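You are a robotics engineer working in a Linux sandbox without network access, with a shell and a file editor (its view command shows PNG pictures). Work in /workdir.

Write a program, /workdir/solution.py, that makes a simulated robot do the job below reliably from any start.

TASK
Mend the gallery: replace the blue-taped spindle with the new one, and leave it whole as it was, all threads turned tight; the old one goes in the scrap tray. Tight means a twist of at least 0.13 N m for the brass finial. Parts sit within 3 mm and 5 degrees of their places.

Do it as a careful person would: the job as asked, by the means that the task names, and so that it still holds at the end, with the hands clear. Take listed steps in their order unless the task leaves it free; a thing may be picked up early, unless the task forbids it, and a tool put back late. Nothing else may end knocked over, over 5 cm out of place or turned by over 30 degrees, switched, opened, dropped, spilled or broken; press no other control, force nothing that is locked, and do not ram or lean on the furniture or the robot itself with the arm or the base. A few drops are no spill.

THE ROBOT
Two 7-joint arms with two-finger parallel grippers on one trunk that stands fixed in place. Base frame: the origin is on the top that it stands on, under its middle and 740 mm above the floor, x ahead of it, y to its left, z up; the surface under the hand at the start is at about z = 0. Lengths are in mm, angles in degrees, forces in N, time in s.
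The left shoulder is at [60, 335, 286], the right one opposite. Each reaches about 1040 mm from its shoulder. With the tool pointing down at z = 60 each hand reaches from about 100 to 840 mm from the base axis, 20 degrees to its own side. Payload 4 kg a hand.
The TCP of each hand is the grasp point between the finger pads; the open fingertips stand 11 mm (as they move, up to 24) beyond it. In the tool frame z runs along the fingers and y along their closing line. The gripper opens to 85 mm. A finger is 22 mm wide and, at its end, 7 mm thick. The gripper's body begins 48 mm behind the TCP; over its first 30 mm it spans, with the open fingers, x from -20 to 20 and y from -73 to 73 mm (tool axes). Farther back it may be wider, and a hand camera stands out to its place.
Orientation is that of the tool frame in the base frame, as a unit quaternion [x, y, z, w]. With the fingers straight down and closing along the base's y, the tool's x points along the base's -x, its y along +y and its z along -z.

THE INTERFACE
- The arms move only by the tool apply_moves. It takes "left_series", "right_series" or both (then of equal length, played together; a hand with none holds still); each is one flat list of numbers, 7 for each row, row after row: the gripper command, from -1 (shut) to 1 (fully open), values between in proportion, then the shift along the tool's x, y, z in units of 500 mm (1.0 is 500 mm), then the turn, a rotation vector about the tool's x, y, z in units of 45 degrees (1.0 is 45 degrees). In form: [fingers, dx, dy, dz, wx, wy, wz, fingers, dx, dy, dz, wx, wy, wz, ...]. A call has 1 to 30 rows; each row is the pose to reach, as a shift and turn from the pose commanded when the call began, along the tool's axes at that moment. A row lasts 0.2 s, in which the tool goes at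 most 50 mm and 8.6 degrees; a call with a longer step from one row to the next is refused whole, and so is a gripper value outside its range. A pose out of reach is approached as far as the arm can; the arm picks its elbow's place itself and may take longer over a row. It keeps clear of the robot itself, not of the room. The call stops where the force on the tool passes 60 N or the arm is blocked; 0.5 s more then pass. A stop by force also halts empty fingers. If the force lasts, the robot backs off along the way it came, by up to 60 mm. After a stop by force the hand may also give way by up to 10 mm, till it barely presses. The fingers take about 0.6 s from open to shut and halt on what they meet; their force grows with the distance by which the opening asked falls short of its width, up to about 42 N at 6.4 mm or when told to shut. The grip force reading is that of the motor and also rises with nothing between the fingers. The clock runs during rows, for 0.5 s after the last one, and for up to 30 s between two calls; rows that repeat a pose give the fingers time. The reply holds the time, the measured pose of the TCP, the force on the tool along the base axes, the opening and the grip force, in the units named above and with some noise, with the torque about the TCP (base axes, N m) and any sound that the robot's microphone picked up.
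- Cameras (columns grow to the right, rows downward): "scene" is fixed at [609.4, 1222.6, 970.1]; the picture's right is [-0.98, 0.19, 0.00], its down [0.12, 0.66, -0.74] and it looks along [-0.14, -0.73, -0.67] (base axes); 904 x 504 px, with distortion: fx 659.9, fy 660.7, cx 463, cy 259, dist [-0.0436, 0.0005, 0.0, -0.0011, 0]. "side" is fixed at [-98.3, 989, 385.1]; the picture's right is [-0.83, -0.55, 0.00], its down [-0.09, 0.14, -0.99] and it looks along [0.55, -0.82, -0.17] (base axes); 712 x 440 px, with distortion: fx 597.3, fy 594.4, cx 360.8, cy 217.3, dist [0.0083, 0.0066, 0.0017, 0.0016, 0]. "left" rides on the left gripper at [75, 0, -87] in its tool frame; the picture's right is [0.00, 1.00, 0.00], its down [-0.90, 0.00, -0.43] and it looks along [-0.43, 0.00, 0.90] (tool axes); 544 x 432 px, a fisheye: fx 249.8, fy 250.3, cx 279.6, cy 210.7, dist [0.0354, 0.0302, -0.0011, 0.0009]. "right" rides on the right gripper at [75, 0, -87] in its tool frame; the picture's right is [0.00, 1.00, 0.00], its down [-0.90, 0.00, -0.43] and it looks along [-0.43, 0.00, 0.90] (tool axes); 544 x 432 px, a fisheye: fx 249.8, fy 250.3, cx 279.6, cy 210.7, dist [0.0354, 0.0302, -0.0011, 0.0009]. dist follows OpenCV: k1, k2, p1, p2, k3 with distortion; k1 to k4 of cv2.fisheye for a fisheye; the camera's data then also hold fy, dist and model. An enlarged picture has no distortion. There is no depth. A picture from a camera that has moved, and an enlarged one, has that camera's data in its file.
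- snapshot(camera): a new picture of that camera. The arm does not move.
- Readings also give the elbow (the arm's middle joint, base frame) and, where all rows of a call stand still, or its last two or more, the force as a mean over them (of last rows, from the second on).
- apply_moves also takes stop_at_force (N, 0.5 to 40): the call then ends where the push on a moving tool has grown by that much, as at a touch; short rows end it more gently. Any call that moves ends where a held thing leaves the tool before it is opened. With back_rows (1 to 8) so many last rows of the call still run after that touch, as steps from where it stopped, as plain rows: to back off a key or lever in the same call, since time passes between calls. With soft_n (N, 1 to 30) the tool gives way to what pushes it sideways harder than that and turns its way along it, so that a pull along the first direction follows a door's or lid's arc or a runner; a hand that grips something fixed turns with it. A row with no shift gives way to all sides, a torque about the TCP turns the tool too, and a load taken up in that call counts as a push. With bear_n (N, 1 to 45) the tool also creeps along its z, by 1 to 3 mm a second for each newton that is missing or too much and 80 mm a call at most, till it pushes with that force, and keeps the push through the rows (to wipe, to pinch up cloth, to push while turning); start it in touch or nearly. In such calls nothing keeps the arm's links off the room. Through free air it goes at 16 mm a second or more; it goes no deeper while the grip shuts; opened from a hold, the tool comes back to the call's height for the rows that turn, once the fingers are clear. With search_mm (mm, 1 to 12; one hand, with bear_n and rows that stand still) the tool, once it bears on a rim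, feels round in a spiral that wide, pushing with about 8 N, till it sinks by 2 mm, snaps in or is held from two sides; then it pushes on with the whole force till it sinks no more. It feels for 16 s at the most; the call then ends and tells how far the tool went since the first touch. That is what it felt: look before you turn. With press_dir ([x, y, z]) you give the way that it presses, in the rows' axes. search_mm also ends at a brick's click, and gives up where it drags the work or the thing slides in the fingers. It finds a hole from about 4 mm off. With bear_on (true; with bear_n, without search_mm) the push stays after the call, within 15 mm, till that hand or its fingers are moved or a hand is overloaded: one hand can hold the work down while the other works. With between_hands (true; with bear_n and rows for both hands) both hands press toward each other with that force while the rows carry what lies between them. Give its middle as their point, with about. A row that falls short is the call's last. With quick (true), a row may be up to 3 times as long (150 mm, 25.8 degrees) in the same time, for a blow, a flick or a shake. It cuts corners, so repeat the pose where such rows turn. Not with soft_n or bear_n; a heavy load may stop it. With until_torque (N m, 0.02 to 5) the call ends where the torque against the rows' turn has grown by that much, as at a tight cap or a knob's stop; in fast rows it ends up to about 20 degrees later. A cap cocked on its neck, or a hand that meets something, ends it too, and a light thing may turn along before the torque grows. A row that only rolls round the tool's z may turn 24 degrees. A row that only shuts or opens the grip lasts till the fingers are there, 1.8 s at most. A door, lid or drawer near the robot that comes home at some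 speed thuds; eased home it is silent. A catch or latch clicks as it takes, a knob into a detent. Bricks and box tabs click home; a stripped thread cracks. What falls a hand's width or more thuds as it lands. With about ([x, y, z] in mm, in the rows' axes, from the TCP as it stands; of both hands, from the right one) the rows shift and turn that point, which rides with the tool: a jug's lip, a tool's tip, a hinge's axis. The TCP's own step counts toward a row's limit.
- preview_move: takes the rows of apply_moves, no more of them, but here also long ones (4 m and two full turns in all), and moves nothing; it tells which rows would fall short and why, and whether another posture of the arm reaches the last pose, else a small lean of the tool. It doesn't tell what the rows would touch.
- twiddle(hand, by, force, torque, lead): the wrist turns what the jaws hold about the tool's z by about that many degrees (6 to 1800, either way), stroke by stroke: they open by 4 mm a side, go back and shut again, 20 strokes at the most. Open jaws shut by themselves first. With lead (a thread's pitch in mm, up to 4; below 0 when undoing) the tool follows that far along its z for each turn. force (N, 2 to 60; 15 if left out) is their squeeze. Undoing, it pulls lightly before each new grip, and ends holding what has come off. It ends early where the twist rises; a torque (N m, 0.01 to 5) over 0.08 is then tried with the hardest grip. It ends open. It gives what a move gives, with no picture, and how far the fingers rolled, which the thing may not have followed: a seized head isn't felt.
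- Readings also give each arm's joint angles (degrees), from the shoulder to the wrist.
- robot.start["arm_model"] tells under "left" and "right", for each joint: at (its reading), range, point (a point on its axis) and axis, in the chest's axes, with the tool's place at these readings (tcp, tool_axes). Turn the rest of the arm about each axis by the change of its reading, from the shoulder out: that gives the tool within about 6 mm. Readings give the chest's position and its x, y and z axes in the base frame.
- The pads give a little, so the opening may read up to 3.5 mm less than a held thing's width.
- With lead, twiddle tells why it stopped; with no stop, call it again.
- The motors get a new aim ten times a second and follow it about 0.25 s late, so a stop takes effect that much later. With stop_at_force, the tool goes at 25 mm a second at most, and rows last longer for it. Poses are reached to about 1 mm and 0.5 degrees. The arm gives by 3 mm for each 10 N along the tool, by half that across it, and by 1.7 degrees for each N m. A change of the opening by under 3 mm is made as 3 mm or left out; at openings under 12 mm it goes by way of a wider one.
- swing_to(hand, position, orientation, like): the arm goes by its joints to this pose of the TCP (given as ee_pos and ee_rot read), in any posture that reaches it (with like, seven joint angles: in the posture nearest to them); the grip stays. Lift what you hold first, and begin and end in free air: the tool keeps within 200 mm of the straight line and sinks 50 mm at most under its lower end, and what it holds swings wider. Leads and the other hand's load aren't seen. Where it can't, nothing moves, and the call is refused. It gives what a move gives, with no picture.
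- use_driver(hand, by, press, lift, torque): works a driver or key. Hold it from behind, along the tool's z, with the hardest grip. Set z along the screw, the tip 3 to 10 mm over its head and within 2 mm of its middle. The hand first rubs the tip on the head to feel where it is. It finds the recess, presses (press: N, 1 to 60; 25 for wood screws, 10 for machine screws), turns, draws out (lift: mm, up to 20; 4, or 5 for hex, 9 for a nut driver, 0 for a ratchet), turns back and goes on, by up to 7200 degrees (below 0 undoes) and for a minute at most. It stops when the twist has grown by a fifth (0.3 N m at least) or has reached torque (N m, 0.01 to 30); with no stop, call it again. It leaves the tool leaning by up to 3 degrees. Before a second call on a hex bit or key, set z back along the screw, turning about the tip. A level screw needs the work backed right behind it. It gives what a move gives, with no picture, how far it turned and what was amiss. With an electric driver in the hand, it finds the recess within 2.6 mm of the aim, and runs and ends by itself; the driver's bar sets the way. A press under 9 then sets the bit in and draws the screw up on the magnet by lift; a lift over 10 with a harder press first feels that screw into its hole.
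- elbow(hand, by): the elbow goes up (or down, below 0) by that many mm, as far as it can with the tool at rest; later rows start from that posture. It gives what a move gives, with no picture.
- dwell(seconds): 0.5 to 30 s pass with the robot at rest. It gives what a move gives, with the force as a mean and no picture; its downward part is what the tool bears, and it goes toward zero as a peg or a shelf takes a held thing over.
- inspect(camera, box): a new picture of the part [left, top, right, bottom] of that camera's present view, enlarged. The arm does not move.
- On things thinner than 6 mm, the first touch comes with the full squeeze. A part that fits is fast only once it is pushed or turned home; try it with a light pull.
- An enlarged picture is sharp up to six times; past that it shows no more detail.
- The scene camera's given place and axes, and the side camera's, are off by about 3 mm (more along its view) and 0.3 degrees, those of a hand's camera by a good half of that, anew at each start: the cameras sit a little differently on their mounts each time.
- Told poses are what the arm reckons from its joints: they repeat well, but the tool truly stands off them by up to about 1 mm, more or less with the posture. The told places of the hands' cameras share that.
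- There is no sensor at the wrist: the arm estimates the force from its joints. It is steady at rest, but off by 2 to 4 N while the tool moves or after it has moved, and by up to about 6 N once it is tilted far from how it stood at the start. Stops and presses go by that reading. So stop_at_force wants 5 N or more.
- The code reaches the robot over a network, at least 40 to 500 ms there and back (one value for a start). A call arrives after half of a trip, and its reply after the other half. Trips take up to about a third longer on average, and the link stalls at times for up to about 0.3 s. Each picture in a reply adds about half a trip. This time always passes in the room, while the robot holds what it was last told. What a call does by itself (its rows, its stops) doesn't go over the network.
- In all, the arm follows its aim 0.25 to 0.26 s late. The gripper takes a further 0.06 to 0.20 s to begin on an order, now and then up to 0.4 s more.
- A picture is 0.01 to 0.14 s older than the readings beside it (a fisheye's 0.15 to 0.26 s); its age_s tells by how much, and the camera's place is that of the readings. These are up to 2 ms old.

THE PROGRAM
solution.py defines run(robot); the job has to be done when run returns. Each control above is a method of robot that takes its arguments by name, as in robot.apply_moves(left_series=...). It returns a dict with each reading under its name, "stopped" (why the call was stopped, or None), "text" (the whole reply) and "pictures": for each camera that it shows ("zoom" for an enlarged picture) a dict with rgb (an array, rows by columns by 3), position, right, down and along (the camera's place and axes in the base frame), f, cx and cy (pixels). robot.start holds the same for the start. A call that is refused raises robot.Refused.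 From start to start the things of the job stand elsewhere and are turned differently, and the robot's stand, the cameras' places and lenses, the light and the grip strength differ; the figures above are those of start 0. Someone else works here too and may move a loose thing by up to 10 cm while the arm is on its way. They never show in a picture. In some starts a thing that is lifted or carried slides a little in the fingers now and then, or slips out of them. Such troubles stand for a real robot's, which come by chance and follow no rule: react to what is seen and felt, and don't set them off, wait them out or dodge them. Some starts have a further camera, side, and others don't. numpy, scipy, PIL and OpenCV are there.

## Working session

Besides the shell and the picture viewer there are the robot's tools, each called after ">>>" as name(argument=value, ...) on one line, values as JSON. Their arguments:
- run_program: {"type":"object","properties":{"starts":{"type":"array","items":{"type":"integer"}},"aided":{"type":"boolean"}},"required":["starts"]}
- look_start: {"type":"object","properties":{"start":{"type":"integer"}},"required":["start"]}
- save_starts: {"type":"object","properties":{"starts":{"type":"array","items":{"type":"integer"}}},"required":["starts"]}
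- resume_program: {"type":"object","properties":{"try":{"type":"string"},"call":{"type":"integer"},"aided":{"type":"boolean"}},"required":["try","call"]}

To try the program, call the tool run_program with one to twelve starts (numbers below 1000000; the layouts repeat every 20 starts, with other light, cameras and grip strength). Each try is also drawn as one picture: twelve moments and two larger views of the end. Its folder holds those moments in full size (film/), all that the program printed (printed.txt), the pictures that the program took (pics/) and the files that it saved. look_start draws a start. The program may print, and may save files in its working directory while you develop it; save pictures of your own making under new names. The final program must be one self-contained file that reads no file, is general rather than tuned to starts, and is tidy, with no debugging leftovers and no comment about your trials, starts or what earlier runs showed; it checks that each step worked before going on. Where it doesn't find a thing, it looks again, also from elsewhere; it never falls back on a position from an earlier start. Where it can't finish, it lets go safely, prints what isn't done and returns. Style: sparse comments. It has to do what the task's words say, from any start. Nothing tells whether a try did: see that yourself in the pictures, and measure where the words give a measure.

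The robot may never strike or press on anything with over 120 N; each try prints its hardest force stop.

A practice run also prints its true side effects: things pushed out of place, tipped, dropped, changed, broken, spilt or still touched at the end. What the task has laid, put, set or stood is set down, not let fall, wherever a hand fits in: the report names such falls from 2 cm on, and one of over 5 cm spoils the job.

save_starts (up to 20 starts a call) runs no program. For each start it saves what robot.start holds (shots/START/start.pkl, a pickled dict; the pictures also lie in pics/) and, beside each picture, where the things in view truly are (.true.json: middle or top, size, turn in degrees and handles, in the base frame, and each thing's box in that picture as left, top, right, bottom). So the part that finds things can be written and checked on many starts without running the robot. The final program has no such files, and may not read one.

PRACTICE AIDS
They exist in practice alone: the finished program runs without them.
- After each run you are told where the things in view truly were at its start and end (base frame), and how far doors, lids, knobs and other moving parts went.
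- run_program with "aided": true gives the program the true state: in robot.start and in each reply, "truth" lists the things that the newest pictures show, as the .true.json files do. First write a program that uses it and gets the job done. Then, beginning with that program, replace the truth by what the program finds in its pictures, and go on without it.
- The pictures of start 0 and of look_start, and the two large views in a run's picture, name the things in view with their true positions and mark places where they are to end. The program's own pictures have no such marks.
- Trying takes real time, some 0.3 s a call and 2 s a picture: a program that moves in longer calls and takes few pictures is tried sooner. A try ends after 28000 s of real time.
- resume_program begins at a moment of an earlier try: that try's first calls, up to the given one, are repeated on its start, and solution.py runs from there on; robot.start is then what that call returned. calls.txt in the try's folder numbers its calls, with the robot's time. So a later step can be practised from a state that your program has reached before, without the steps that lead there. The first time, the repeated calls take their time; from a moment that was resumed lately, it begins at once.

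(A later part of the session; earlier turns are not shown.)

```bash
cd /workdir; cat src/e_job.py
```

```text
# ---------------------------------------------------------------- the job

SEARCH = [0 * X, 0 * X] + [r * vec(math.cos(a), math.sin(a), 0) for r, count in ((1.2, 6), (2.4, 8))
                           for a in np.arange(count) * 2 * np.pi / count]
HANDOVER = vec(340, 100, 280)


class Job:
    def __init__(self, robot):
        self.robot, self.arm, self.other = robot, Arm(robot, 'left'), Arm(robot, 'right')
        self.mount = np.zeros(6)
        self.lens = View(robot.start['pictures']['left'], self.mount)
        self.camera = compose(inverse(self.arm.pose), self.lens.told)
        self.finials = [Finial('far finial', POST_X), Finial('near finial', -POST_X)]
        self.rail, self.old, self.new = Rail('rail'), Spindle('old spindle', True), Spindle('new spindle', False)
        self.colours = self.gallery = self.slot = self.setback = None
        self.blocked = []

    # ---- looking

    def look(self):
        return View(self.robot.snapshot(camera='left')['pictures']['left'], self.mount)

    def zoom(self, point, radius):
        self.lens.told = compose(self.arm.pose, self.camera)
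        middle = self.lens.remount(self.mount).project(point)
        half = np.clip(radius / self.lens.pixel_size(point), 45, 200)
        middle = np.clip(middle, half, np.array(self.lens.rgb.shape[1::-1]) - half)
        reply = self.robot.inspect(camera='left', box=[int(v) for v in (*(middle - half), *(middle + half))])
        return View(reply['pictures']['zoom'], self.mount)

    def stand(self, p, yaw):
        self.arm.travel(Pose(p, down(yaw)), None if self.arm.load else 85)

    def look_from(self, p, yaw):
        self.stand(p, yaw)
        return self.look()

    def outward(self, point):
        return azimuth(point - self.arm.shoulder)

    def free_roll(self, point):
        """How far the hand may roll either way from facing outward; less where the shoulder is in the way."""
        return np.interp(apart(point, self.arm.shoulder), (140, 260), (55, 135))

    def from_both_sides(self, point, z, radius=None):
        """Two opposite views from above a point, enlarged if a radius is given."""
        views, outward = [], self.outward(point)
        above = point + max(128 - apart(point, self.arm.shoulder), 0) * spin(UP * outward)[:, 0]
        first = math.copysign(min(self.free_roll(point), 80), self.arm.yaw_of(self.arm.aim) - outward)
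        for roll in (first, -first):
            self.stand(at_height(above, z), outward + roll)
            views.append(self.zoom(point, radius) if radius else self.look())
        return views

    def on_gallery(self, x, y=0.0, z=0.0):
        return compose(self.gallery, upright((x, y, z)))

    @property
    def yaw(self):
        return azimuth(self.gallery.R[:, 0])

    def beside_gallery(self, points):
        x, y, _ = np.moveaxis(place(inverse(self.gallery), points), -1, 0)
        return np.hypot(np.maximum(np.abs(x) - 150, 0), np.maximum(np.abs(y) - 32, 0))

    def find_gallery(self):
        for x, y, z, yaw in ((380, 350, 350, 90), (400, 280, 380, 0), (380, 420, 400, 90), (380, 220, 400, 90)):
            view = self.look_from(vec(x, y, z), yaw)
            self.colours = Colours(view)
            gallery = gallery_in(view, self.colours)
            if gallery:
                return gallery
        raise Trouble('the gallery was not found')

    def find_taped_slot(self):
        for side in (-1, 1):
            view = self.look_from(self.on_gallery(20, 110 * side, 240).p, self.yaw + 90 * side)
            tape = self.colours.mask(view, 'tape')
            blue = [view.find(tape, place(self.gallery, grid([x], [0], range(50, 104, 2)))).sum() for x in SLOTS]
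            if max(blue) > 2 and max(blue) > 3 * sorted(blue)[-2]:
                return SLOTS[int(np.argmax(blue))]
        raise Trouble('no blue tape was seen')

    def calibrate(self, wide):
        """Find the camera's true mount, and the finials, from the wide views and close ones all round."""
        ends = [self.on_gallery(x, z=RAIL_TOP).p for x in (-POST_X, POST_X)]
        sights = [(view, k) for view in wide for k in (0, 1)]
        for roll in (135, 45, -45, -135):
            self.stand(ends[1] + 80 * UP, self.outward(ends[1]) + roll)
            sights.append((self.zoom(ends[1] + BALL, 24), 1))

        def misfit(values):
            spots = [vec(*values[6:8], RAIL_TOP), vec(*values[8:], RAIL_TOP)]
            parts = [values[:3] / 3, values[3:6] / 0.4, [(apart(*spots) - 2 * POST_X) / 0.3]]
            for view, k, pixel in marks:
                off = view.remount(values[:6]).project(spots[k] + BALL) - pixel
                parts.append(np.arcsinh(off * view.pixel_size(spots[k]) / 0.25))
            return np.concatenate(parts)

        for reach in (8, 2):
            marks = []
            for view, k in sights:
                pose, share = fit([view.remount(self.mount)], FINIAL, upright(ends[k]), LEVEL, reach)
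                if share > 0.45:
                    marks.append((view, k, view.project(pose.p + BALL)))
            if len(marks) < 6:
                raise Trouble('the finials could not be measured')
            values = least_squares(misfit, [*self.mount, *ends[0][:2], *ends[1][:2]]).x
            self.mount, ends = values[:6], [vec(*values[6:8], RAIL_TOP), vec(*values[8:], RAIL_TOP)]
        self.gallery = frame_between(*ends)

    def survey(self):
        self.gallery = self.find_gallery()
        self.slot = self.find_taped_slot()
        wide = [self.look_from(self.on_gallery(20, y, 290).p, self.yaw + yaw)
                for y, yaw in ((-70, -90), (0, 0), (70, 90))]
        self.calibrate(wide)
        bench = place(self.gallery, grid(range(-80, 81, 10), range(-200, -79, 10)))
        self.colours.bench = np.median(wide[0].sample(wide[0].project(bench)), 0)
        self.rail.spot = self.choose_spot(self.rail, [view.remount(self.mount) for view in wide], (0, -160))

    def spare_in(self, views):
        spots = [spot for spot in standing_spindles(views, self.colours, BLOCK_FOOT) if self.beside_gallery(spot) > 10]
        fits = [fit(views, SPINDLE, upright(at_height(spot, BLOCK_FOOT)), LEVEL, 8) for spot in spots[:4]]
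        pose, share = max(fits, key=lambda found: found[1], default=(None, 0))
        return pose if share > 0.45 else None

    def find_spare(self):
        for x, y, yaw in ((170, -20, 90), (140, -60, 0), (170, 40, -90), (60, -140, 90), (260, -20, 90)):
            spare = self.spare_in([self.look_from(self.on_gallery(x, y, 320).p, self.yaw + yaw)])
            if spare:
                return spare
        return self.standing_at_slot(self.new)

    def find_tray(self):
        for x, y, yaw in ((215, -30, 90), (260, 60, 0), (280, -100, 90), (120, 0, 90)):
            tray = tray_in(self.look_from(self.on_gallery(x, y, 330).p, self.yaw + yaw), self.colours)
            if tray:
                return tray
        raise Trouble('the scrap tray was not found')

    def search_bench(self, part):
        """Look for a part where it was left, then all round the gallery. Returns its pose and the views, or None."""
        where = (self.beside_gallery(PLAN.points) > 8) & (apart(PLAN.points, self.arm.shoulder) < 640)
        for twin in self.finials:
            if part in self.finials and twin is not part and twin.left_at is not None:
                where &= apart(PLAN.points, twin.left_at) > 18
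        for station in (part.left_at, *place(self.gallery, vec((0, -110, 0), (0, 60, 0), (200, -40, 0), (0, -300, 0)))):
            self.arm.straighten()
            views = self.from_both_sides(station, 260)
            sightings = part.sightings(views, self.colours, where & (apart(PLAN.points, station) < 270))
            for spot, guesses in sorted(sightings, key=lambda sighting: apart(sighting[0], part.left_at)):
                with suppress(Trouble):
                    z = 215 if apart(spot, self.gallery.p) < 190 else BENCH_CLEAR
                    close = self.from_both_sides(at_height(spot, 14), z, part.size)
                    pose, share = pose_at_rest(close, part.shape, guesses)
                    if share > part.least_fit and part.is_itself(close, self.colours, pose):
                        part.left_at = spot
                        return pose, views + [self.look()]
        return None

    def footprint(self, part):
        return np.outer(np.arange(-part.span, part.span + 1, 10), self.gallery.R[:, 0])

    def choose_spot(self, part, views, wish):
        """Bare bench for a part, on the robot's side of the gallery and with room for the hand."""
        spots = place(self.gallery, grid(range(-100, 111, 5), range(-230, -89, 5)))
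        feet = spots[:, None] + self.footprint(part)
        clearance = clearance_in(views, self.colours)
        least = PLAN.at(clearance, feet).min(1)
        good = (least > 20) & (PLAN.at(clearance, spots) > 30)
        good &= [self.arm.has_room(Pose(spot + 23 * UP, down(0))) for spot in spots]
        spare = self.spare_in(views)
        if spare:
            good &= (apart(feet, spare.p).min(1) > 62) & (apart(spots, spare.p) > 88)
        for other in (self.rail, *self.finials):
            if other is not part and other.spot is not None:
                good &= apart(feet[:, :, None], other.spot + self.footprint(other)).min((1, 2)) > 54
        cost = apart(spots, self.on_gallery(*wish).p) + 10 * np.maximum(30 - least, 0)
        return spots[good][np.argmin(cost[good])] if good.any() else None

    def reserve_spot(self, part, wish):
        views = []
        for x, y in ((-20, -90), (-60, -240), (60, -165), (-90, -120)):
            views.append(self.look_from(self.on_gallery(x, y, 260).p, self.yaw))
            part.spot = self.choose_spot(part, views, wish)
            if part.spot is not None:
                return
        raise Trouble(f'there is no free place on the bench for the {part.name}')

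    # ---- handling

    def reach_in(self, part, tool, way=-UP, gap=None):
        """Line up with a grip and move in along `way`, feeling for anything in it."""
        self.arm.go(Pose(tool.p + way * (way @ (self.arm.aim.p - tool.p)), tool.R), gap=gap or part.gap)
        if self.arm.feel(tool.p - self.arm.aim.p, 10):
            self.blocked.append(tool)
            raise Trouble(f'something is in the way to the {part.name}')
        self.arm.settle(tool, slack=0.7)

    def view_held(self, part, pose):
        point, radius = part.sight
        return self.zoom(place(pose, point), radius)

    def take(self, part, pose, look=True):
        """Shut the fingers on a part and, while it still rests, see just where it is in them."""
        self.arm.grip(0)
        if not any(-4 < self.arm.width - width < 2 for width in part.widths):
            raise Trouble(f'the {part.name} is not between the fingers')
        if look:
            view = self.view_held(part, pose)
            pose = measure(part.name, [view], part.held_shape, [pose], (2, 2, 0, 0, 0, 0.5), 3, 0.4)
        self.arm.load, self.arm.hold = part, compose(inverse(self.arm.pose), pose)

    def draw_out(self, by, is_free=lambda: True):
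        start, name = self.arm.aim, self.arm.load.name
        if self.arm.feel(by * UP, 15) or not is_free():
            self.arm.go(start, step=2)
            self.arm.let_go()
            raise Trouble(f'the {name} does not come free')

    def collides(self, points, spare):
        x, y, z = np.abs(place(inverse(self.gallery), points)).T
        hits = (x < 150) & (y < np.where(z < BASE_TOP + 5, 32, 18)) & (z < GALLERY_CLEAR - 10)
        if spare:
            hits |= (apart(points, spare.p) < 26) & (z < BLOCK_FOOT + SPINDLE.length + 8)
        return hits.any()

    def crowds(self, points, part):
        """Whether the points would meet a parked finial other than this part."""
        spots = [finial.spot for finial in self.finials if finial is not part and finial.spot is not None]
        return any(((apart(points, spot) < 20) & (points[:, 2] < FINIAL.length + 5)).any() for spot in spots)

    def pick_up(self, part, pose, views):
        """Take a part off the bench with the handiest grip that has room."""
        spare = self.new.left_at is None and self.spare_in(views)
        choices = []
        for rank, tool in enumerate(part.grips(pose)):
            across = np.abs((place(pose, part.shape.hull) - tool.p) @ tool.R[:, 1]).max()
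            gap = 2 * across + part.gap - part.widths[0]
            hand = place(tool, hand_points(gap))
            if self.arm.has_room(tool) and not self.collides(np.vstack([hand, place(tool, WRIST)]), spare):
                hidden = np.sum(~self.colours.over_bare_bench(views, hand))
                failed = sum(apart(old.p, tool.p) < 5 and np.abs(old.R - tool.R).max() < 0.1 for old in self.blocked)
                cost = rank + 2 * max(hidden - 6, 0) + 20 * self.crowds(hand, part) + 40 * failed
                choices.append((cost, rank, tool, gap))
        for _, _, tool, gap in sorted(choices):
            if self.arm.reaches(Pose(at_height(tool.p, self.arm.aim.p[2]), tool.R), tool):
                self.reach_in(part, tool, gap=gap)
                self.take(part, part.gripped(pose, tool))
                part.spot = None
                return
        if part is self.rail:
            self.drag_clear(place(pose, part.shape.hull))
        raise Trouble(f'the {part.name} lies out of reach')

    def drag_clear(self, corners):
        """Slide what lies too near the gallery for the hand away from it, under the shut fingertips."""
        top = at_height(corners.mean(0), corners[:, 2].max())
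        y = place(inverse(self.gallery), top)[1]
        shift = (88 if y > 0 else -115) - y
        if shift * y > 0:
            R = down(self.yaw + math.copysign(90, y), 10)
            self.arm.travel(Pose(top - 24 * R[:, 2] + 25 * UP, R), 0)
            if self.arm.feel(-(top[2] + 20) * UP):
                pressed = self.arm.aim.p - 2 * UP
                self.arm.go(pressed, pressed + shift * self.gallery.R[:, 1], step=5)

    def check_load(self):
        """Whether the load has slid or tipped in the fingers; if so, its new pose in them is kept."""
        part, held, tool = self.arm.load, self.arm.load_pose, self.arm.pose
        view = self.view_held(part, held)
        guesses = [compose(tool, compose(Pose(0 * X, spin(tip * Y)), self.arm.hold)) for tip in (0, -4, 4, -10, 10)]
        pose = measure(part.name, [view], part.held_shape, guesses, (4, 0.5, 4, 0.1, 4, 0.3), 7, 0.4, tool.R)
        local, tangents = part.held_shape.outline(place(inverse(held), view.eye))
        across = unit(np.cross(place(held, local) - view.eye, tangents @ held.R.T))
        moved = np.abs(np.sum((place(pose, local) - place(held, local)) * across, -1))
        if np.percentile(moved, 90) < 0.5:
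            return False
        self.arm.hold = compose(inverse(tool), pose)
        return True

    def gauge_load(self, point):
        """A picture tells little of the load's distance; touch a point of known height with its foot."""
< truncated lines 288-409 >
...inial upright to a point; one that was picked up lying comes in from the side."""
        slant = self.arm.slant
        yaws = [self.outward(foot)] * (slant < 5) + [self.yaw + turn for turn in (-90, -60, 90, 60)]
        view_clear = abs(self.arm.hold.R[1, 2]) < 0.2 and (-40 < slant < 5 or 63 < slant < 95)
        for yaw in yaws if view_clear else ():
            tool = self.arm.tool_for(upright(foot), down(yaw, -slant))
            way = self.arm.way_to(Pose(tool.p, down(yaw, FINIAL_LEAN))) + [tool]
            if self.arm.has_room(tool) and self.arm.reaches(*way):
                self.arm.go(*way)
                return
        raise Trouble(f'the {self.arm.load.name} is held askew')

    def place_finial(self, finial):
        """Once on its thread, a finial would lift the gallery with it, so its height has to be right."""
        foot = self.on_gallery(finial.post, z=RAIL_TOP + THREAD_TURNS * PITCH).p

        def locate():
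            if self.check_load() or self.arm.slant > 5:
                self.gauge_load(self.on_gallery(0.75 * finial.post, z=RAIL_TOP).p)
            return at_height(self.measure_stud(finial), foot[2])

        self.raise_over(foot + 40 * UP)
        self.seat(locate, STUD_TOP - foot[2], 1.7)
        finial.spot = None

    def tighten(self, finial, foot):
        """Short strokes, until the wrist feels about twice the twist that counts as tight."""
        self.arm.grip(finial.gap)
        for _ in range(7):
            self.arm.go(self.turning_grip(at_height(foot, RAIL_TOP), 25))
            if self.arm.twist(50, 0.25):
                return True
        return False

    def screw_down(self, finial):
        foot, undone = self.measure_on_post(finial)
        for _ in range(4):
            self.turn_finial(finial, foot, THREAD_TURNS * 360 if undone > 1850 else max(undone, 20))
            felt = self.tighten(finial, foot)
            self.leave_finial(finial)
            foot, undone = self.measure_on_post(finial)
            if felt and undone < 280:
                return
        raise Trouble(f'the {finial.name} does not come tight')

    # ---- rail

    def measure_posts(self, _=None):
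        """The far post, seen from straight above, sets the gallery's place; the near one its direction."""
        self.stand(self.on_gallery(8, z=225).p, self.yaw)
        near, far = [measure('post', [self.zoom(top.p + 10 * UP, 24)], POST, [top], (3, 3, 0, 0, 0, 0), 5, 0.45).p
                     for top in (self.on_gallery(x, z=POST_TOP) for x in (-POST_X, POST_X))]
        self.gallery = frame_between(far - 2 * POST_X * unit(far - near), far)

    def measure_on_posts(self, rail):
        home = self.on_gallery(0, z=POST_TOP)
        views = self.from_both_sides(home.p + 14 * UP, 260, rail.size)
        guesses = [compose(home, Pose(z * UP, spin(tip * Y)))
                   for z, tip in ((0, 0), (8, 0), (23, 0), (13, 5), (13, -5))]
        return measure('rail', views, RAIL, guesses, (5, 5, 2, 0, 1, 2), 10, 0.55, home.R)

    def see_rail_home(self, rail):
        if place(self.measure_on_posts(rail), np.outer((-POST_X, POST_X), X))[:, 2].max() > POST_TOP + 3:
            raise Trouble('the rail stands proud')

    def lift_rail(self, rail):
        self.reserve_spot(rail, (0, -160))
        pose = self.measure_on_posts(rail)
        self.reach_in(rail, compose(upright(pose.p, azimuth(pose.R[:, 0])), Pose(vec(8, 0, 23), down(0))))
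        self.take(rail, pose, look=False)
        self.draw_out(12)
        clear = self.arm.aim.p + 24 * UP
        self.arm.go(clear, clear, at_height(rail.spot + 8 * self.gallery.R[:, 0], clear[2]))

    def sockets_show(self, pose):
        view = self.zoom(place(pose, RAIL_SOCKET.points.mean(0)), 20)
        return fit([view], RAIL_SOCKET, pose, (3, 3, 0, 0, 0, 0), 5)[1] > 0.65

    def right_way_up(self):
        return self.arm.hold.R[2, 2] < -0.7 and not self.sockets_show(self.arm.load_pose)

    def take_end(self, rail, roll):
        """The other hand comes in on the level and takes the held rail by its end."""
        end = Pose(place(self.arm.load_pose, vec(-105, 0, 7)), down(-90, 90) @ spin(UP * roll))
        self.other.swing(Pose(end.p - 90 * Y, end.R), like=[-28, 47, -16, 132, -72, 80, -roll])
        self.other.go(end.p - 90 * Y, gap=60)
        if self.other.feel(90 * Y, 10):
            raise Trouble('something is in the way to the rail')
        self.other.grip(0)
        if self.other.width < 8:
            raise Trouble('the rail is not between the fingers')
        self.other.load, self.other.hold = rail, compose(inverse(self.other.pose), self.arm.load_pose)

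    def turn_over(self, rail):
        """The other hand rolls the rail's plain face up and hands it back."""
        arm, other = self.arm, self.other
        rolls = (180,) if arm.hold.R[2, 2] < -0.7 else (90, -180)
        arm.travel(Pose(HANDOVER, down(90) @ Rotation.align_vectors([X], [arm.hold.R[:, 0]])[0].as_matrix()))
        pose = upright(place(arm.load_pose, 7 * UP) - 7 * UP, 90)
        try:
            self.take_end(rail, 90 - rolls[0])
            arm.let_go()
            for by in rolls:
                other.play(other.roll_rows(other.aim, by, 0))
                if not self.sockets_show(pose):
                    break
            self.reach_in(rail, rail.grips(pose)[0], gap=60)
            self.take(rail, pose, look=False)
        finally:
            if other.load and not arm.load:
                other.feel(-other.aim.p[2] * UP)
            other.load = None
            other.grip(60)
            with suppress(Trouble):
                other.go(other.aim.p - 90 * other.aim.R[:, 2])
            self.make_room()

    def hole_shift(self, rail):
        """How far along the held rail its far hole shows from where it should; tipping shifts it."""
        held = self.arm.load_pose
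        pose = measure('rail', [self.view_held(rail, held)], RAIL_HOLE, [held], (3, 1, 0, 0, 0, 0), 5, 0.6, held.R)
        return (pose.p - held.p) @ held.R[:, 0]

    def fit_rail(self, rail):
        """A rail that lands on a stud tips in the fingers, and would jam if pushed on."""
        if not self.right_way_up():
            raise Trouble('the rail is the wrong way up')
        self.arm.travel(self.arm.tool_for(self.on_gallery(0, -90, STUD_TOP + 25)))
        self.check_load()
        self.arm.go(self.arm.tool_for(self.on_gallery(0, 0, STUD_TOP + 25)))
        holes = place(self.arm.hold, np.outer((-POST_X, POST_X), X))
        self.arm.settle(self.arm.tool_for(self.on_gallery(0, 0, STUD_TOP + 4)), holes)
        before = self.hole_shift(rail)
        if abs(before) < 1.2 and not self.arm.feel(-10 * UP) and abs(self.hole_shift(rail) - before) < 0.9:
            self.arm.feel(-22 * UP, 8)
            if 2 < self.arm.load_pose.p[2] - POST_TOP < 6:
                self.arm.feel(-12 * UP, 10)
        if self.arm.load_pose.p[2] > POST_TOP + 6:
            self.arm.go(at_height(self.arm.aim.p, STUD_TOP + 45), step=5)
            raise Trouble('the rail does not go onto its studs')
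        self.arm.let_go()
        rail.spot = None

    # ---- spindles

    def standing_at_slot(self, spindle):
        """A spindle in the socket, or on the base beside it."""
        homes = [self.on_gallery(self.slot, z=z) for z in (SPINDLE_FOOT, BASE_TOP)]
        views = self.from_both_sides(homes[0].p + 60 * UP, 215, 50)
        pose = measure(spindle.name, views, SPINDLE, homes, (6, 6, 0, 1, 1, 0), 16, 0.5)
        if not spindle.is_itself(views, self.colours, pose):
            raise Trouble(f'the {spindle.name} was not found')
        return pose

    def pull_old(self, spindle):
        pose, R = self.standing_at_slot(spindle), down(self.yaw + 90, 55)
        self.arm.travel(Pose(pose.p + 92 * UP - 69 * R[:, 2], R), spindle.gap)
        self.reach_in(spindle, Pose(pose.p + 92 * UP - 14 * R[:, 2], R), R[:, 2])
        self.take(spindle, pose, look=False)
        self.draw_out(20)
        self.arm.go(self.arm.aim.p + 25 * UP - 60 * self.gallery.R[:, 1])

    def scrap(self, spindle):
        tray = self.find_tray()
        yaw = nearest_turn(azimuth(tray.R[:, 0]), -90, 180)
        self.hover(tray.p + 4 * UP, down(yaw, spindle.resting(self.arm.slant)[1]))
        floor = place(tray, grid(range(-72, 73, 4), (-36, -32, -28, 28, 32, 36)))
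        if self.colours.over_bare_bench([self.look()], floor).mean() > 0.08:
            raise Trouble('the scrap tray has moved')
        self.set_down(4)
        self.arm.go(Pose(tray.p + 160 * UP, down(yaw)))

    def see_scrapped(self, _):
        tray = self.find_tray()
        view = self.zoom(at_height(tray.p, 15), 100)
        floor = place(tray, grid(range(-60, 61, 2), range(-44, 45, 2), [15]))
        if view.find(self.colours.mask(view, 'tape'), floor).sum() < 15:
            raise Trouble('the old spindle is not in the tray')

    def pull_spare(self, spindle):
        guess, R = self.find_spare(), down(self.yaw + 90)
        self.arm.travel(Pose(guess.p + 150 * UP, R), spindle.gap + 10)
        pose = measure(spindle.name, [self.zoom(guess.p + 65 * UP, 36)], SPINDLE, [guess], (4, 4, 0, 1, 1, 0), 6, 0.5)
        self.reach_in(spindle, Pose(place(pose, 99 * UP), R))
        self.take(spindle, pose)
        self.draw_out(20)

    def measure_socket(self):
        mouth = self.on_gallery(self.slot, z=BASE_TOP)
        return measure('socket', [self.zoom(mouth.p, 16)], SOCKET, [mouth], (2, 2, 0, 0, 0, 0), 3, 0.5).p

    def see_socket_free(self):
        self.stand(self.on_gallery(self.slot, z=175).p, self.yaw + 90)
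        self.measure_socket()

    def fit_spare(self, spindle):
        def locate():
            self.check_load()
            return self.measure_socket() - TENON * UP

        if spindle.may_rest(self.arm.slant):
            raise Trouble('the new spindle is held askew')
        above = self.on_gallery(self.slot, z=BASE_TOP + 45)
        self.arm.travel(self.arm.tool_for(above, down(self.yaw + 90, -self.arm.slant)))
        self.seat(locate, TENON, 3.5)

    def see_fitted(self, spindle):
        home = self.on_gallery(self.slot, z=SPINDLE_FOOT)
        self.stand(home.p + 150 * UP, self.yaw + 90)
        measure(spindle.name, [self.zoom(home.p + 63 * UP, 36)], SPINDLE, [home], (1, 1, 0.5, 2, 2, 0), 3, 0.45)

    # ---- the whole

    def see_whole(self):
        view = self.look_from(self.on_gallery(20, -110, 240).p, self.yaw - 90)
        columns = place(self.gallery, grid(SLOTS, [0], range(62, 86, 2)))
        if self.colours.over_bare_bench([view], columns).reshape(len(SLOTS), -1).mean(1).max() > 0.5:
            raise Trouble('a spindle is missing')

    def make_room(self):
        self.other.swing(Pose(vec(340, -300, 400), down(135)), like=[24, -5, 16, 94, 0, 91, 127])

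    def back_off(self):
        if not self.arm.load:
            self.arm.grip(max(self.arm.gap, self.arm.width + 12))
        self.arm.go(at_height(self.arm.aim.p, max(self.arm.aim.p[2], GALLERY_CLEAR + self.arm.hang(self.arm.aim.R))),
                    step=20)

    def attempt(self, step, *args):
        """Whether a step works; if not, the hand is drawn clear."""
        troubles = (Trouble, ValueError, LookupError, self.robot.Refused)
        with suppress(*troubles):
            if self.arm.load is not self.rail:
                self.arm.straighten()
        try:
            step(*args)
            return True
        except troubles as trouble:
            self.setback = trouble
        with suppress(*troubles):
            self.back_off()
        return False

    def persist(self, step, *args):
        return any(self.attempt(step, *args) for _ in range(4))

    def bring(self, part, take_from_home, deliver):
        if not self.arm.load:
            found = part.left_at is not None and self.search_bench(part)
            if found:
                self.pick_up(part, *found)
            elif take_from_home:
                take_from_home(part)
            else:
                raise Trouble(f'the {part.name} was not found')
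        deliver(part)

    def move(self, part, take_from_home, deliver, check, prepare=None, tries=8):
        """Bring a part until the check passes; after a setback it is put down and taken anew."""
        for k in range(tries):
            if k > 1 and part.left_at is None:
                part.left_at = self.gallery.p
            if prepare and not self.arm.load:
                self.attempt(prepare)
            self.attempt(self.bring, part, take_from_home, deliver)
            if self.arm.load and part.may_rest(self.arm.slant):
                self.attempt(self.park, part)
            if not self.arm.load and self.attempt(check, part):
                return True
        return False

    def scrap_old(self, tries=8):
        return self.move(self.old, self.pull_old, self.scrap, self.see_scrapped, tries=tries)

    def take_out_old(self):
        """If the old spindle has fallen where the hand cannot get at it yet, the mending goes first."""
        return self.scrap_old(3) or not self.arm.load and self.attempt(self.see_socket_free) or self.scrap_old()

    def leave_old_scrapped(self):
        return self.attempt(self.see_scrapped, self.old) or self.scrap_old()

    def steps(self):
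        yield 'move the other arm aside', self.persist, self.make_room
        yield 'find the gallery', self.persist, self.survey
        for finial in self.finials:
            yield f'unscrew the {finial.name}', self.persist, self.unscrew, finial
            yield f'take off the {finial.name}', self.move, finial, self.lift_finial, self.park, self.see_stud_bare
        yield 'take off the rail', self.move, self.rail, self.lift_rail, self.park, self.measure_posts
        yield 'take out the old spindle', self.take_out_old
        yield 'fit the new spindle', self.move, self.new, self.pull_spare, self.fit_spare, self.see_fitted
        yield ('put the rail back', self.move, self.rail, self.lift_rail, self.fit_rail, self.see_rail_home,
               self.measure_posts)
        for finial in self.finials:
            yield f'put on the {finial.name}', self.move, finial, None, self.place_finial, self.measure_on_post
            yield f'tighten the {finial.name}', self.persist, self.screw_down, finial
        yield 'leave the old spindle in the tray', self.leave_old_scrapped
        yield 'leave the gallery whole', self.persist, self.see_whole

    def put_down_here(self):
        self.arm.feel(-self.arm.aim.p[2] * UP)
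        self.arm.let_go()

    def withdraw(self):
        if self.arm.load:
            self.attempt(self.park, self.arm.load)
        if self.arm.load:
            self.attempt(self.put_down_here)
        self.attempt(self.stand, vec(380, 350, 330), 0)


def run(robot):
    job = Job(robot)
    steps = list(job.steps())
    while steps and steps[0][1](*steps[0][2:]):
        steps.pop(0)
    if steps:
        print(f'Stopped: {job.setback}. Not done:', ', '.join(step[0] for step in steps))
    job.withdraw()
```

```bash
cd /workdir; cat src/d_arm.py
```

```text
# ---------------------------------------------------------------- arm

class Arm:
    """One arm; `load` is the part that it holds and `hold` that part's pose in the tool frame."""

    def __init__(self, robot, side):
        self.robot, self.side, self.reply = robot, side, robot.start
        self.aim, self.gap = self.pose, self.width
        self.load = self.hold = None
        self.shoulder = np.add(robot.start['chest position'], robot.start['arm_model'][side]['point'][1])

    def reading(self, name):
        return np.array(self.reply[f'{self.side}_{name}'], float)

    @property
    def pose(self):
        return Pose(self.reading('ee_pos'), Rotation.from_quat(self.reading('ee_rot')).as_matrix())

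    @property
    def width(self):
        return float(self.reading('width'))

    @property
    def load_pose(self):
        return compose(self.pose, self.hold)

    @property
    def slant(self):
        return math.degrees(math.atan2(self.hold.R[0, 2], -self.hold.R[2, 2]))

    def wrist(self, pose):
        return pose.p - 309.5 * pose.R[:, 2] - self.shoulder

    def has_room(self, pose):
        """Whether the elbow can fold far enough for this pose of the tool."""
        return np.linalg.norm(self.wrist(pose)) > 247

    def yaw_of(self, pose):
        """The tool's heading, counted so that the wrist never rolls through its stop."""
        return nearest_turn(heading(pose.R), azimuth(self.wrist(pose)))

    def hang(self, R):
        """How far the hand and its load reach below the TCP in that attitude."""
        points = [hand_points(self.gap)] + ([place(self.hold, self.load.shape.hull)] if self.load else [])
        return -(np.vstack(points) @ R[2]).min()

    def tool_for(self, goal, R=None):
        """The pose of the tool that puts the load at `goal`; a turned part may face any way."""
        if not isinstance(self.load.shape, Lathe):
            return compose(goal, inverse(self.hold))
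        R = self.aim.R if R is None else R
        R = Rotation.align_vectors([goal.R[:, 2]], [R @ self.hold.R[:, 2]])[0].as_matrix() @ R
        return Pose(goal.p - R @ self.hold.p, R)

    def rows(self, steps):
        rows = []
        for gap, pose in steps:
            shift, turn = compose(inverse(self.aim), pose)
            rows += [min(gap / 42.5 - 1, 1), *(shift / 500), *(rotvec(turn) / 45)]
        return {f'{self.side}_series': list(map(float, rows))}

    def play(self, steps, **options):
        """Run (gap, pose) rows. True if a touch that was asked for ended them."""
        for k in range(0, len(steps), 30):
            batch, start = steps[k:k + 30], self.aim
            self.reply = self.robot.apply_moves(**self.rows(batch), **options)
            self.gap, self.aim = batch[-1]
            stopped, short = self.reply['stopped'] or '', 'out of reach' in self.reply['text']
            if "row's line" in stopped:
                way = unit(self.aim.p - start.p)
                self.aim = Pose(start.p + way * (way @ (self.pose.p - start.p)), self.aim.R)
            elif stopped or short:
                self.aim = self.pose
            if self.load and (self.width < 4 or 'left the' in stopped):
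                raise Trouble(f'the {self.unload().name} slipped out of the fingers')
            if short or stopped and 'stop_at_force' not in options:
                raise Trouble(stopped or 'a pose is out of reach')
            if stopped:
                return True
        return False

    def path(self, targets, gap, step):
        steps, a = [], self.aim
        for target in targets:
            b = target if isinstance(target, Pose) else Pose(target, a.R)
            yaws = self.yaw_of(a), self.yaw_of(b if b is target else a)
            ends = [vec(*end.p, yaw, *rotvec(down(yaw).T @ end.R)) for end, yaw in zip((a, b), yaws)]
            shift, roll, lean = map(np.linalg.norm, np.split(ends[1] - ends[0], (3, 4)))
            count = max(1, math.ceil(shift / step), math.ceil((roll + lean) / 8.4))
            steps += [(gap, Pose(row[:3], down(row[3]) @ spin(row[4:]))) for row in np.linspace(*ends, count + 1)[1:]]
            a = b
        return steps

    def reaches(self, *targets):
        steps = self.path(targets, self.gap, 40)
        steps = steps[::-math.ceil(len(steps) / 30)][::-1]
        return 'would fall short: row' not in self.robot.preview_move(**self.rows(steps))['text']

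    def go(self, *targets, gap=None, step=40, **options):
        """Move through poses or points."""
        steps = self.path(targets, self.gap if gap is None else gap, step)
        return self.play(steps + steps[-1:] * (not options), **options)

    def way_to(self, pose):
        """A way that passes over the gallery, unless the pose is straight above or below."""
        if apart(self.aim.p, pose.p) < 10 and np.linalg.norm(rotvec(pose.R @ self.aim.R.T)) < 4:
            return [pose]
        hang = max(self.hang(pose.R), self.hang(self.aim.R))
        z = max(GALLERY_CLEAR + hang, pose.p[2], min(self.aim.p[2], BENCH_CLEAR))
        way = [at_height(self.aim.p, z)] if self.aim.p[2] < z - 1 else []
        return way + [Pose(at_height(pose.p, z), pose.R)] + [pose] * bool(z > pose.p[2])

    def travel(self, pose, gap=None):
        self.go(*self.way_to(pose), gap=gap)

    def swing(self, pose, **options):
        if self.aim.p[2] < 345:
            self.go(at_height(self.aim.p, 350))
        self.reply = self.robot.swing_to(hand=self.side, position=pose.p.tolist(),
                                         orientation=Rotation.from_matrix(pose.R).as_quat().tolist(), **options)
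        self.aim = self.pose

    def straighten(self):
        """A twisted arm runs into its joints' limits; bring its elbow back up and its hand down."""
        if abs(self.reading('joint angles')[2]) > 40 or self.aim.R[2, 2] > -0.7:
            self.swing(Pose(self.shoulder + (330, 0, 70), down(0)), like=[0, 5, 0, 90, 0, 85, 0])

    def settle(self, pose, marks=np.zeros((1, 3)), slack=0.45):
        """Go to a pose. The joints stick, so come at it anew until the tool's `marks` are over their places."""
        self.go(pose)
        for k in range(9):
            now = self.pose
            if apart(place(now, marks), place(pose, marks)).max() < slack + 0.03 * k:
                break
            self.aim = Pose(pose.p + 0.4 * (now.p - pose.p), spin(0.4 * rotvec(now.R @ pose.R.T)) @ pose.R)
            away = Pose(pose.p + 1.8 * vec(math.cos(2.4 * k), math.sin(2.4 * k), 1), spin(UP * (-1) ** k) @ pose.R)
            self.play([(self.gap, there) for there in (away, away, pose, pose)])

    def feel(self, shift, force=6):
        """Move slowly until something is touched."""
        return self.go(self.aim.p + shift, step=4, stop_at_force=force)

    def grip(self, gap):
        self.play([(gap, self.aim)])

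    def unload(self):
        self.load.left_at = place(self.load_pose, self.load.shape.hull).mean(0)
        part, self.load = self.load, None
        return part

    def let_go(self):
        self.grip(max(self.unload().gap, self.width + 12))
        self.go(self.aim.p - 45 * self.aim.R[:, 2], step=15)

    def roll_rows(self, start, by, gap):
        count = math.ceil(abs(by) / 23.5)
        return [(gap, Pose(start.p, start.R @ spin(UP * by * k / count))) for k in range(1, count + 1)]

    def stroke(self, start, by, gap, free_gap, shift):
        """Open, roll back to `start`, grip, shift and roll by that many degrees (clockwise from above)."""
        back = self.yaw_of(self.aim) - self.yaw_of(start)
        rows = [(free_gap, self.aim)] + self.roll_rows(self.aim, back, free_gap)
        moved = Pose(start.p + shift, start.R)
        rows += [(free_gap, start), (gap, start), (gap, moved)] + self.roll_rows(moved, by, gap)
        self.play(rows)

    def twist(self, by, torque):
        """Grip, turn and let go; whether the twist rose to that torque."""
        self.reply = self.robot.twiddle(hand=self.side, by=by, force=40, torque=torque)
        self.aim, self.gap = self.pose, self.width
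        return 'torque asked for' in (self.reply['stopped'] or '')
```

```bash
cd /workdir; sed -n 285,412p src/e_job.py; ls runs/040_start7518 runs/040_start7518/pics runs/040_start7518/film
```

```text
    def gauge_load(self, point):
        """A picture tells little of the load's distance; touch a point of known height with its foot."""
        hover = self.arm.aim
        self.arm.go(self.arm.tool_for(upright(point + 7 * UP)))
        if self.arm.feel(-14 * UP):
            held = self.arm.load_pose
            ray = held.p - compose(self.arm.pose, self.camera).p
            held = Pose(held.p + ray * (point[2] - held.p[2]) / ray[2], held.R)
            self.arm.hold = compose(inverse(self.arm.pose), held)
        self.arm.go(at_height(self.arm.aim.p, hover.p[2]), hover)

    def hover(self, spot, R):
        """Bring the load's middle over a spot, its underside 45 mm above it."""
        middle = R @ place(self.arm.hold, self.arm.load.shape.hull).mean(0)
        self.arm.travel(Pose(at_height(spot - middle, spot[2] + 45 + self.arm.hang(R)), R))

    def set_down(self, level):
        touched = self.arm.feel((level - 8 + self.arm.hang(self.arm.aim.R) - self.arm.aim.p[2]) * UP)
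        if not touched or self.arm.pose.p[2] - self.arm.hang(self.arm.aim.R) > level + 10:
            raise Trouble(f'the {self.arm.load.name} does not come to rest')
        self.arm.let_go()

    def park(self, part):
        if part is self.rail and not self.right_way_up():
            self.turn_over(part)
        if part.spot is None:
            self.reserve_spot(part, (0, -160) if part is self.rail else (30, -190))
        spot, part.spot = part.spot, None
        turn, lean = part.resting(self.arm.slant)
        self.hover(spot, down(self.yaw + turn, lean))
        with suppress(Trouble):
            self.check_load()
        self.arm.go(Pose(self.arm.aim.p, down(self.yaw + turn, part.resting(self.arm.slant)[1])))
        self.set_down(0)
        part.spot = spot

    def seat(self, locate, lead_in, slack):
        """Lower the held turned part into its place; where it stands proud, look again and feel round."""
        hover = self.arm.aim
        for shift in SEARCH:
            goal = locate()
            self.arm.settle(self.arm.tool_for(upright(goal + shift + (lead_in + 3) * UP)), self.arm.hold.p[None])
            self.arm.feel(-(lead_in + 8) * UP)
            if self.arm.load_pose.p[2] - goal[2] < slack:
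                self.arm.let_go()
                return
            self.arm.go(self.arm.aim.p + 10 * UP, hover)
        raise Trouble(f'the {self.arm.load.name} does not go into its place')

    # ---- finials

    def measure_on_post(self, finial):
        """A finial's foot, and by how many degrees it is unscrewed."""
        foot = self.on_gallery(finial.post, z=RAIL_TOP).p
        views = self.from_both_sides(foot + BALL + 3 * UP, RAIL_TOP + 82, 26)
        guesses = [upright(foot + z * UP) for z in (0, 3, 6)]
        foot = measure(finial.name, views, FINIAL, guesses, (3, 3, 3, 0, 0, 0), 5, 0.5).p
        if finial.seated is None:
            finial.seated = foot[2]
        return foot, (foot[2] - finial.seated) / PITCH * 360

    def measure_stud(self, finial):
        post = self.on_gallery(finial.post, z=POST_TOP)
        return measure('stud', [self.zoom(post.p + 18 * UP, 16)], STUD_END, [post], (2, 2, 0, 0, 0, 0), 4, 0.5).p

    def see_stud_bare(self, finial):
        above = self.on_gallery(finial.post, z=RAIL_TOP + 80).p
        self.stand(above, self.outward(above))
        self.measure_stud(finial)

    def turning_grip(self, foot, roll):
        """Close to the shoulder the grip is higher up the ball and leans outward."""
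        yaw, away = self.outward(foot) + roll, spin(UP * self.outward(foot)) @ Y
        tool = around_ball(foot + BALL, yaw, 0, 14)
        for lean in np.arange(0, 8, 0.25):
            if self.arm.has_room(tool):
                break
            R = spin(away * lean) @ down(yaw)
            tool = Pose(foot + BALL - 19 * R[:, 2], R)
        return tool

    def turn_finial(self, finial, foot, by):
        """Turn a finial stroke by stroke, following its thread; clockwise above zero."""
        half = math.copysign(self.free_roll(foot), by)
        count = math.ceil(by / (2 * half))
        self.reach_in(finial, self.turning_grip(foot, half))
        for k in range(count):
            z = np.clip(foot[2] - PITCH * by * k / count / 360, RAIL_TOP, RAIL_TOP + THREAD_TURNS * PITCH)
            start, push = self.turning_grip(at_height(foot, z), half), -1.5 if by > 0 and not k else -0.7
            self.arm.stroke(start, by / count, 20 if k else 0, finial.gap, push * UP)

    def leave_finial(self, finial):
        self.arm.grip(finial.gap)
        self.arm.go(self.arm.aim.p + 40 * UP, step=15)

    def unscrew(self, finial):
        """Turn a finial up to the end of its thread, but no farther: a free one falls off easily."""
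        for _ in range(4):
            foot, undone = self.measure_on_post(finial)
            if undone > (THREAD_TURNS - 1) * 360:
                return at_height(foot, RAIL_TOP + THREAD_TURNS * PITCH)
            self.turn_finial(finial, foot, undone - THREAD_TURNS * 360)
            self.leave_finial(finial)
        raise Trouble(f'the {finial.name} does not come loose')

    def stud_shows(self, finial):
        with suppress(Trouble):
            return bool(self.measure_stud(finial).size)
        return False

    def lift_finial(self, finial):
        """The last part of a turn frees it; the stud then has to stay behind."""
        self.reserve_spot(finial, (0.3 * finial.post, -98))
        foot = self.unscrew(finial)
        roll = min(self.free_roll(foot) - 15, 80)
        grips = [around_ball(foot + BALL + (share + 1) / 2 * UP, self.outward(foot) + share * roll, FINIAL_LEAN)
                 for share in np.linspace(-1, 1, 5)]
        self.reach_in(finial, grips[0])
        self.take(finial, upright(foot))
        self.arm.go(*grips[1:])
        self.draw_out(19, lambda: self.stud_shows(finial))

    def raise_over(self, foot):
        """Bring the held finial upright to a point; one that was picked up lying comes in from the side."""
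        slant = self.arm.slant
        yaws = [self.outward(foot)] * (slant < 5) + [self.yaw + turn for turn in (-90, -60, 90, 60)]
        view_clear = abs(self.arm.hold.R[1, 2]) < 0.2 and (-40 < slant < 5 or 63 < slant < 95)
runs/040_start7518:
calls.txt
film
film.png
pics
printed.txt
solution.py

runs/040_start7518/film:
00_0s.png
01_13s.png
02_33s.png
03_48s.png
04_65s.png
05_84s.png
06_112s.png
07_131s.png
08_155s.png
09_173s.png
10_207s.png
11_221s.png

runs/040_start7518/pics:
000_left.json
000_left.png
000_right.json
000_right.png
000_scene.json
000_scene.png
000_side.json
000_side.png
005_left.json
005_left.png
008_left.json
008_left.png
010_left.json
010_left.png
013_left.json
013_left.png
015_left.json
015_left.png
018_zoom.json
018_zoom.png
020_zoom.json
020_zoom.png
023_zoom.json
023_zoom.png
025_zoom.json
025_zoom.png
028_zoom.json
028_zoom.png
031_zoom.json
031_zoom.png
055_zoom.json
055_zoom.png
058_zoom.json
058_zoom.png
069_zoom.json
069_zoom.png
072_zoom.json
072_zoom.png
079_zoom.json
079_zoom.png
081_zoom.json
081_zoom.png
086_zoom.json
086_zoom.png
088_zoom.json
088_zoom.png
093_zoom.json
093_zoom.png
095_zoom.json
095_zoom.png
```

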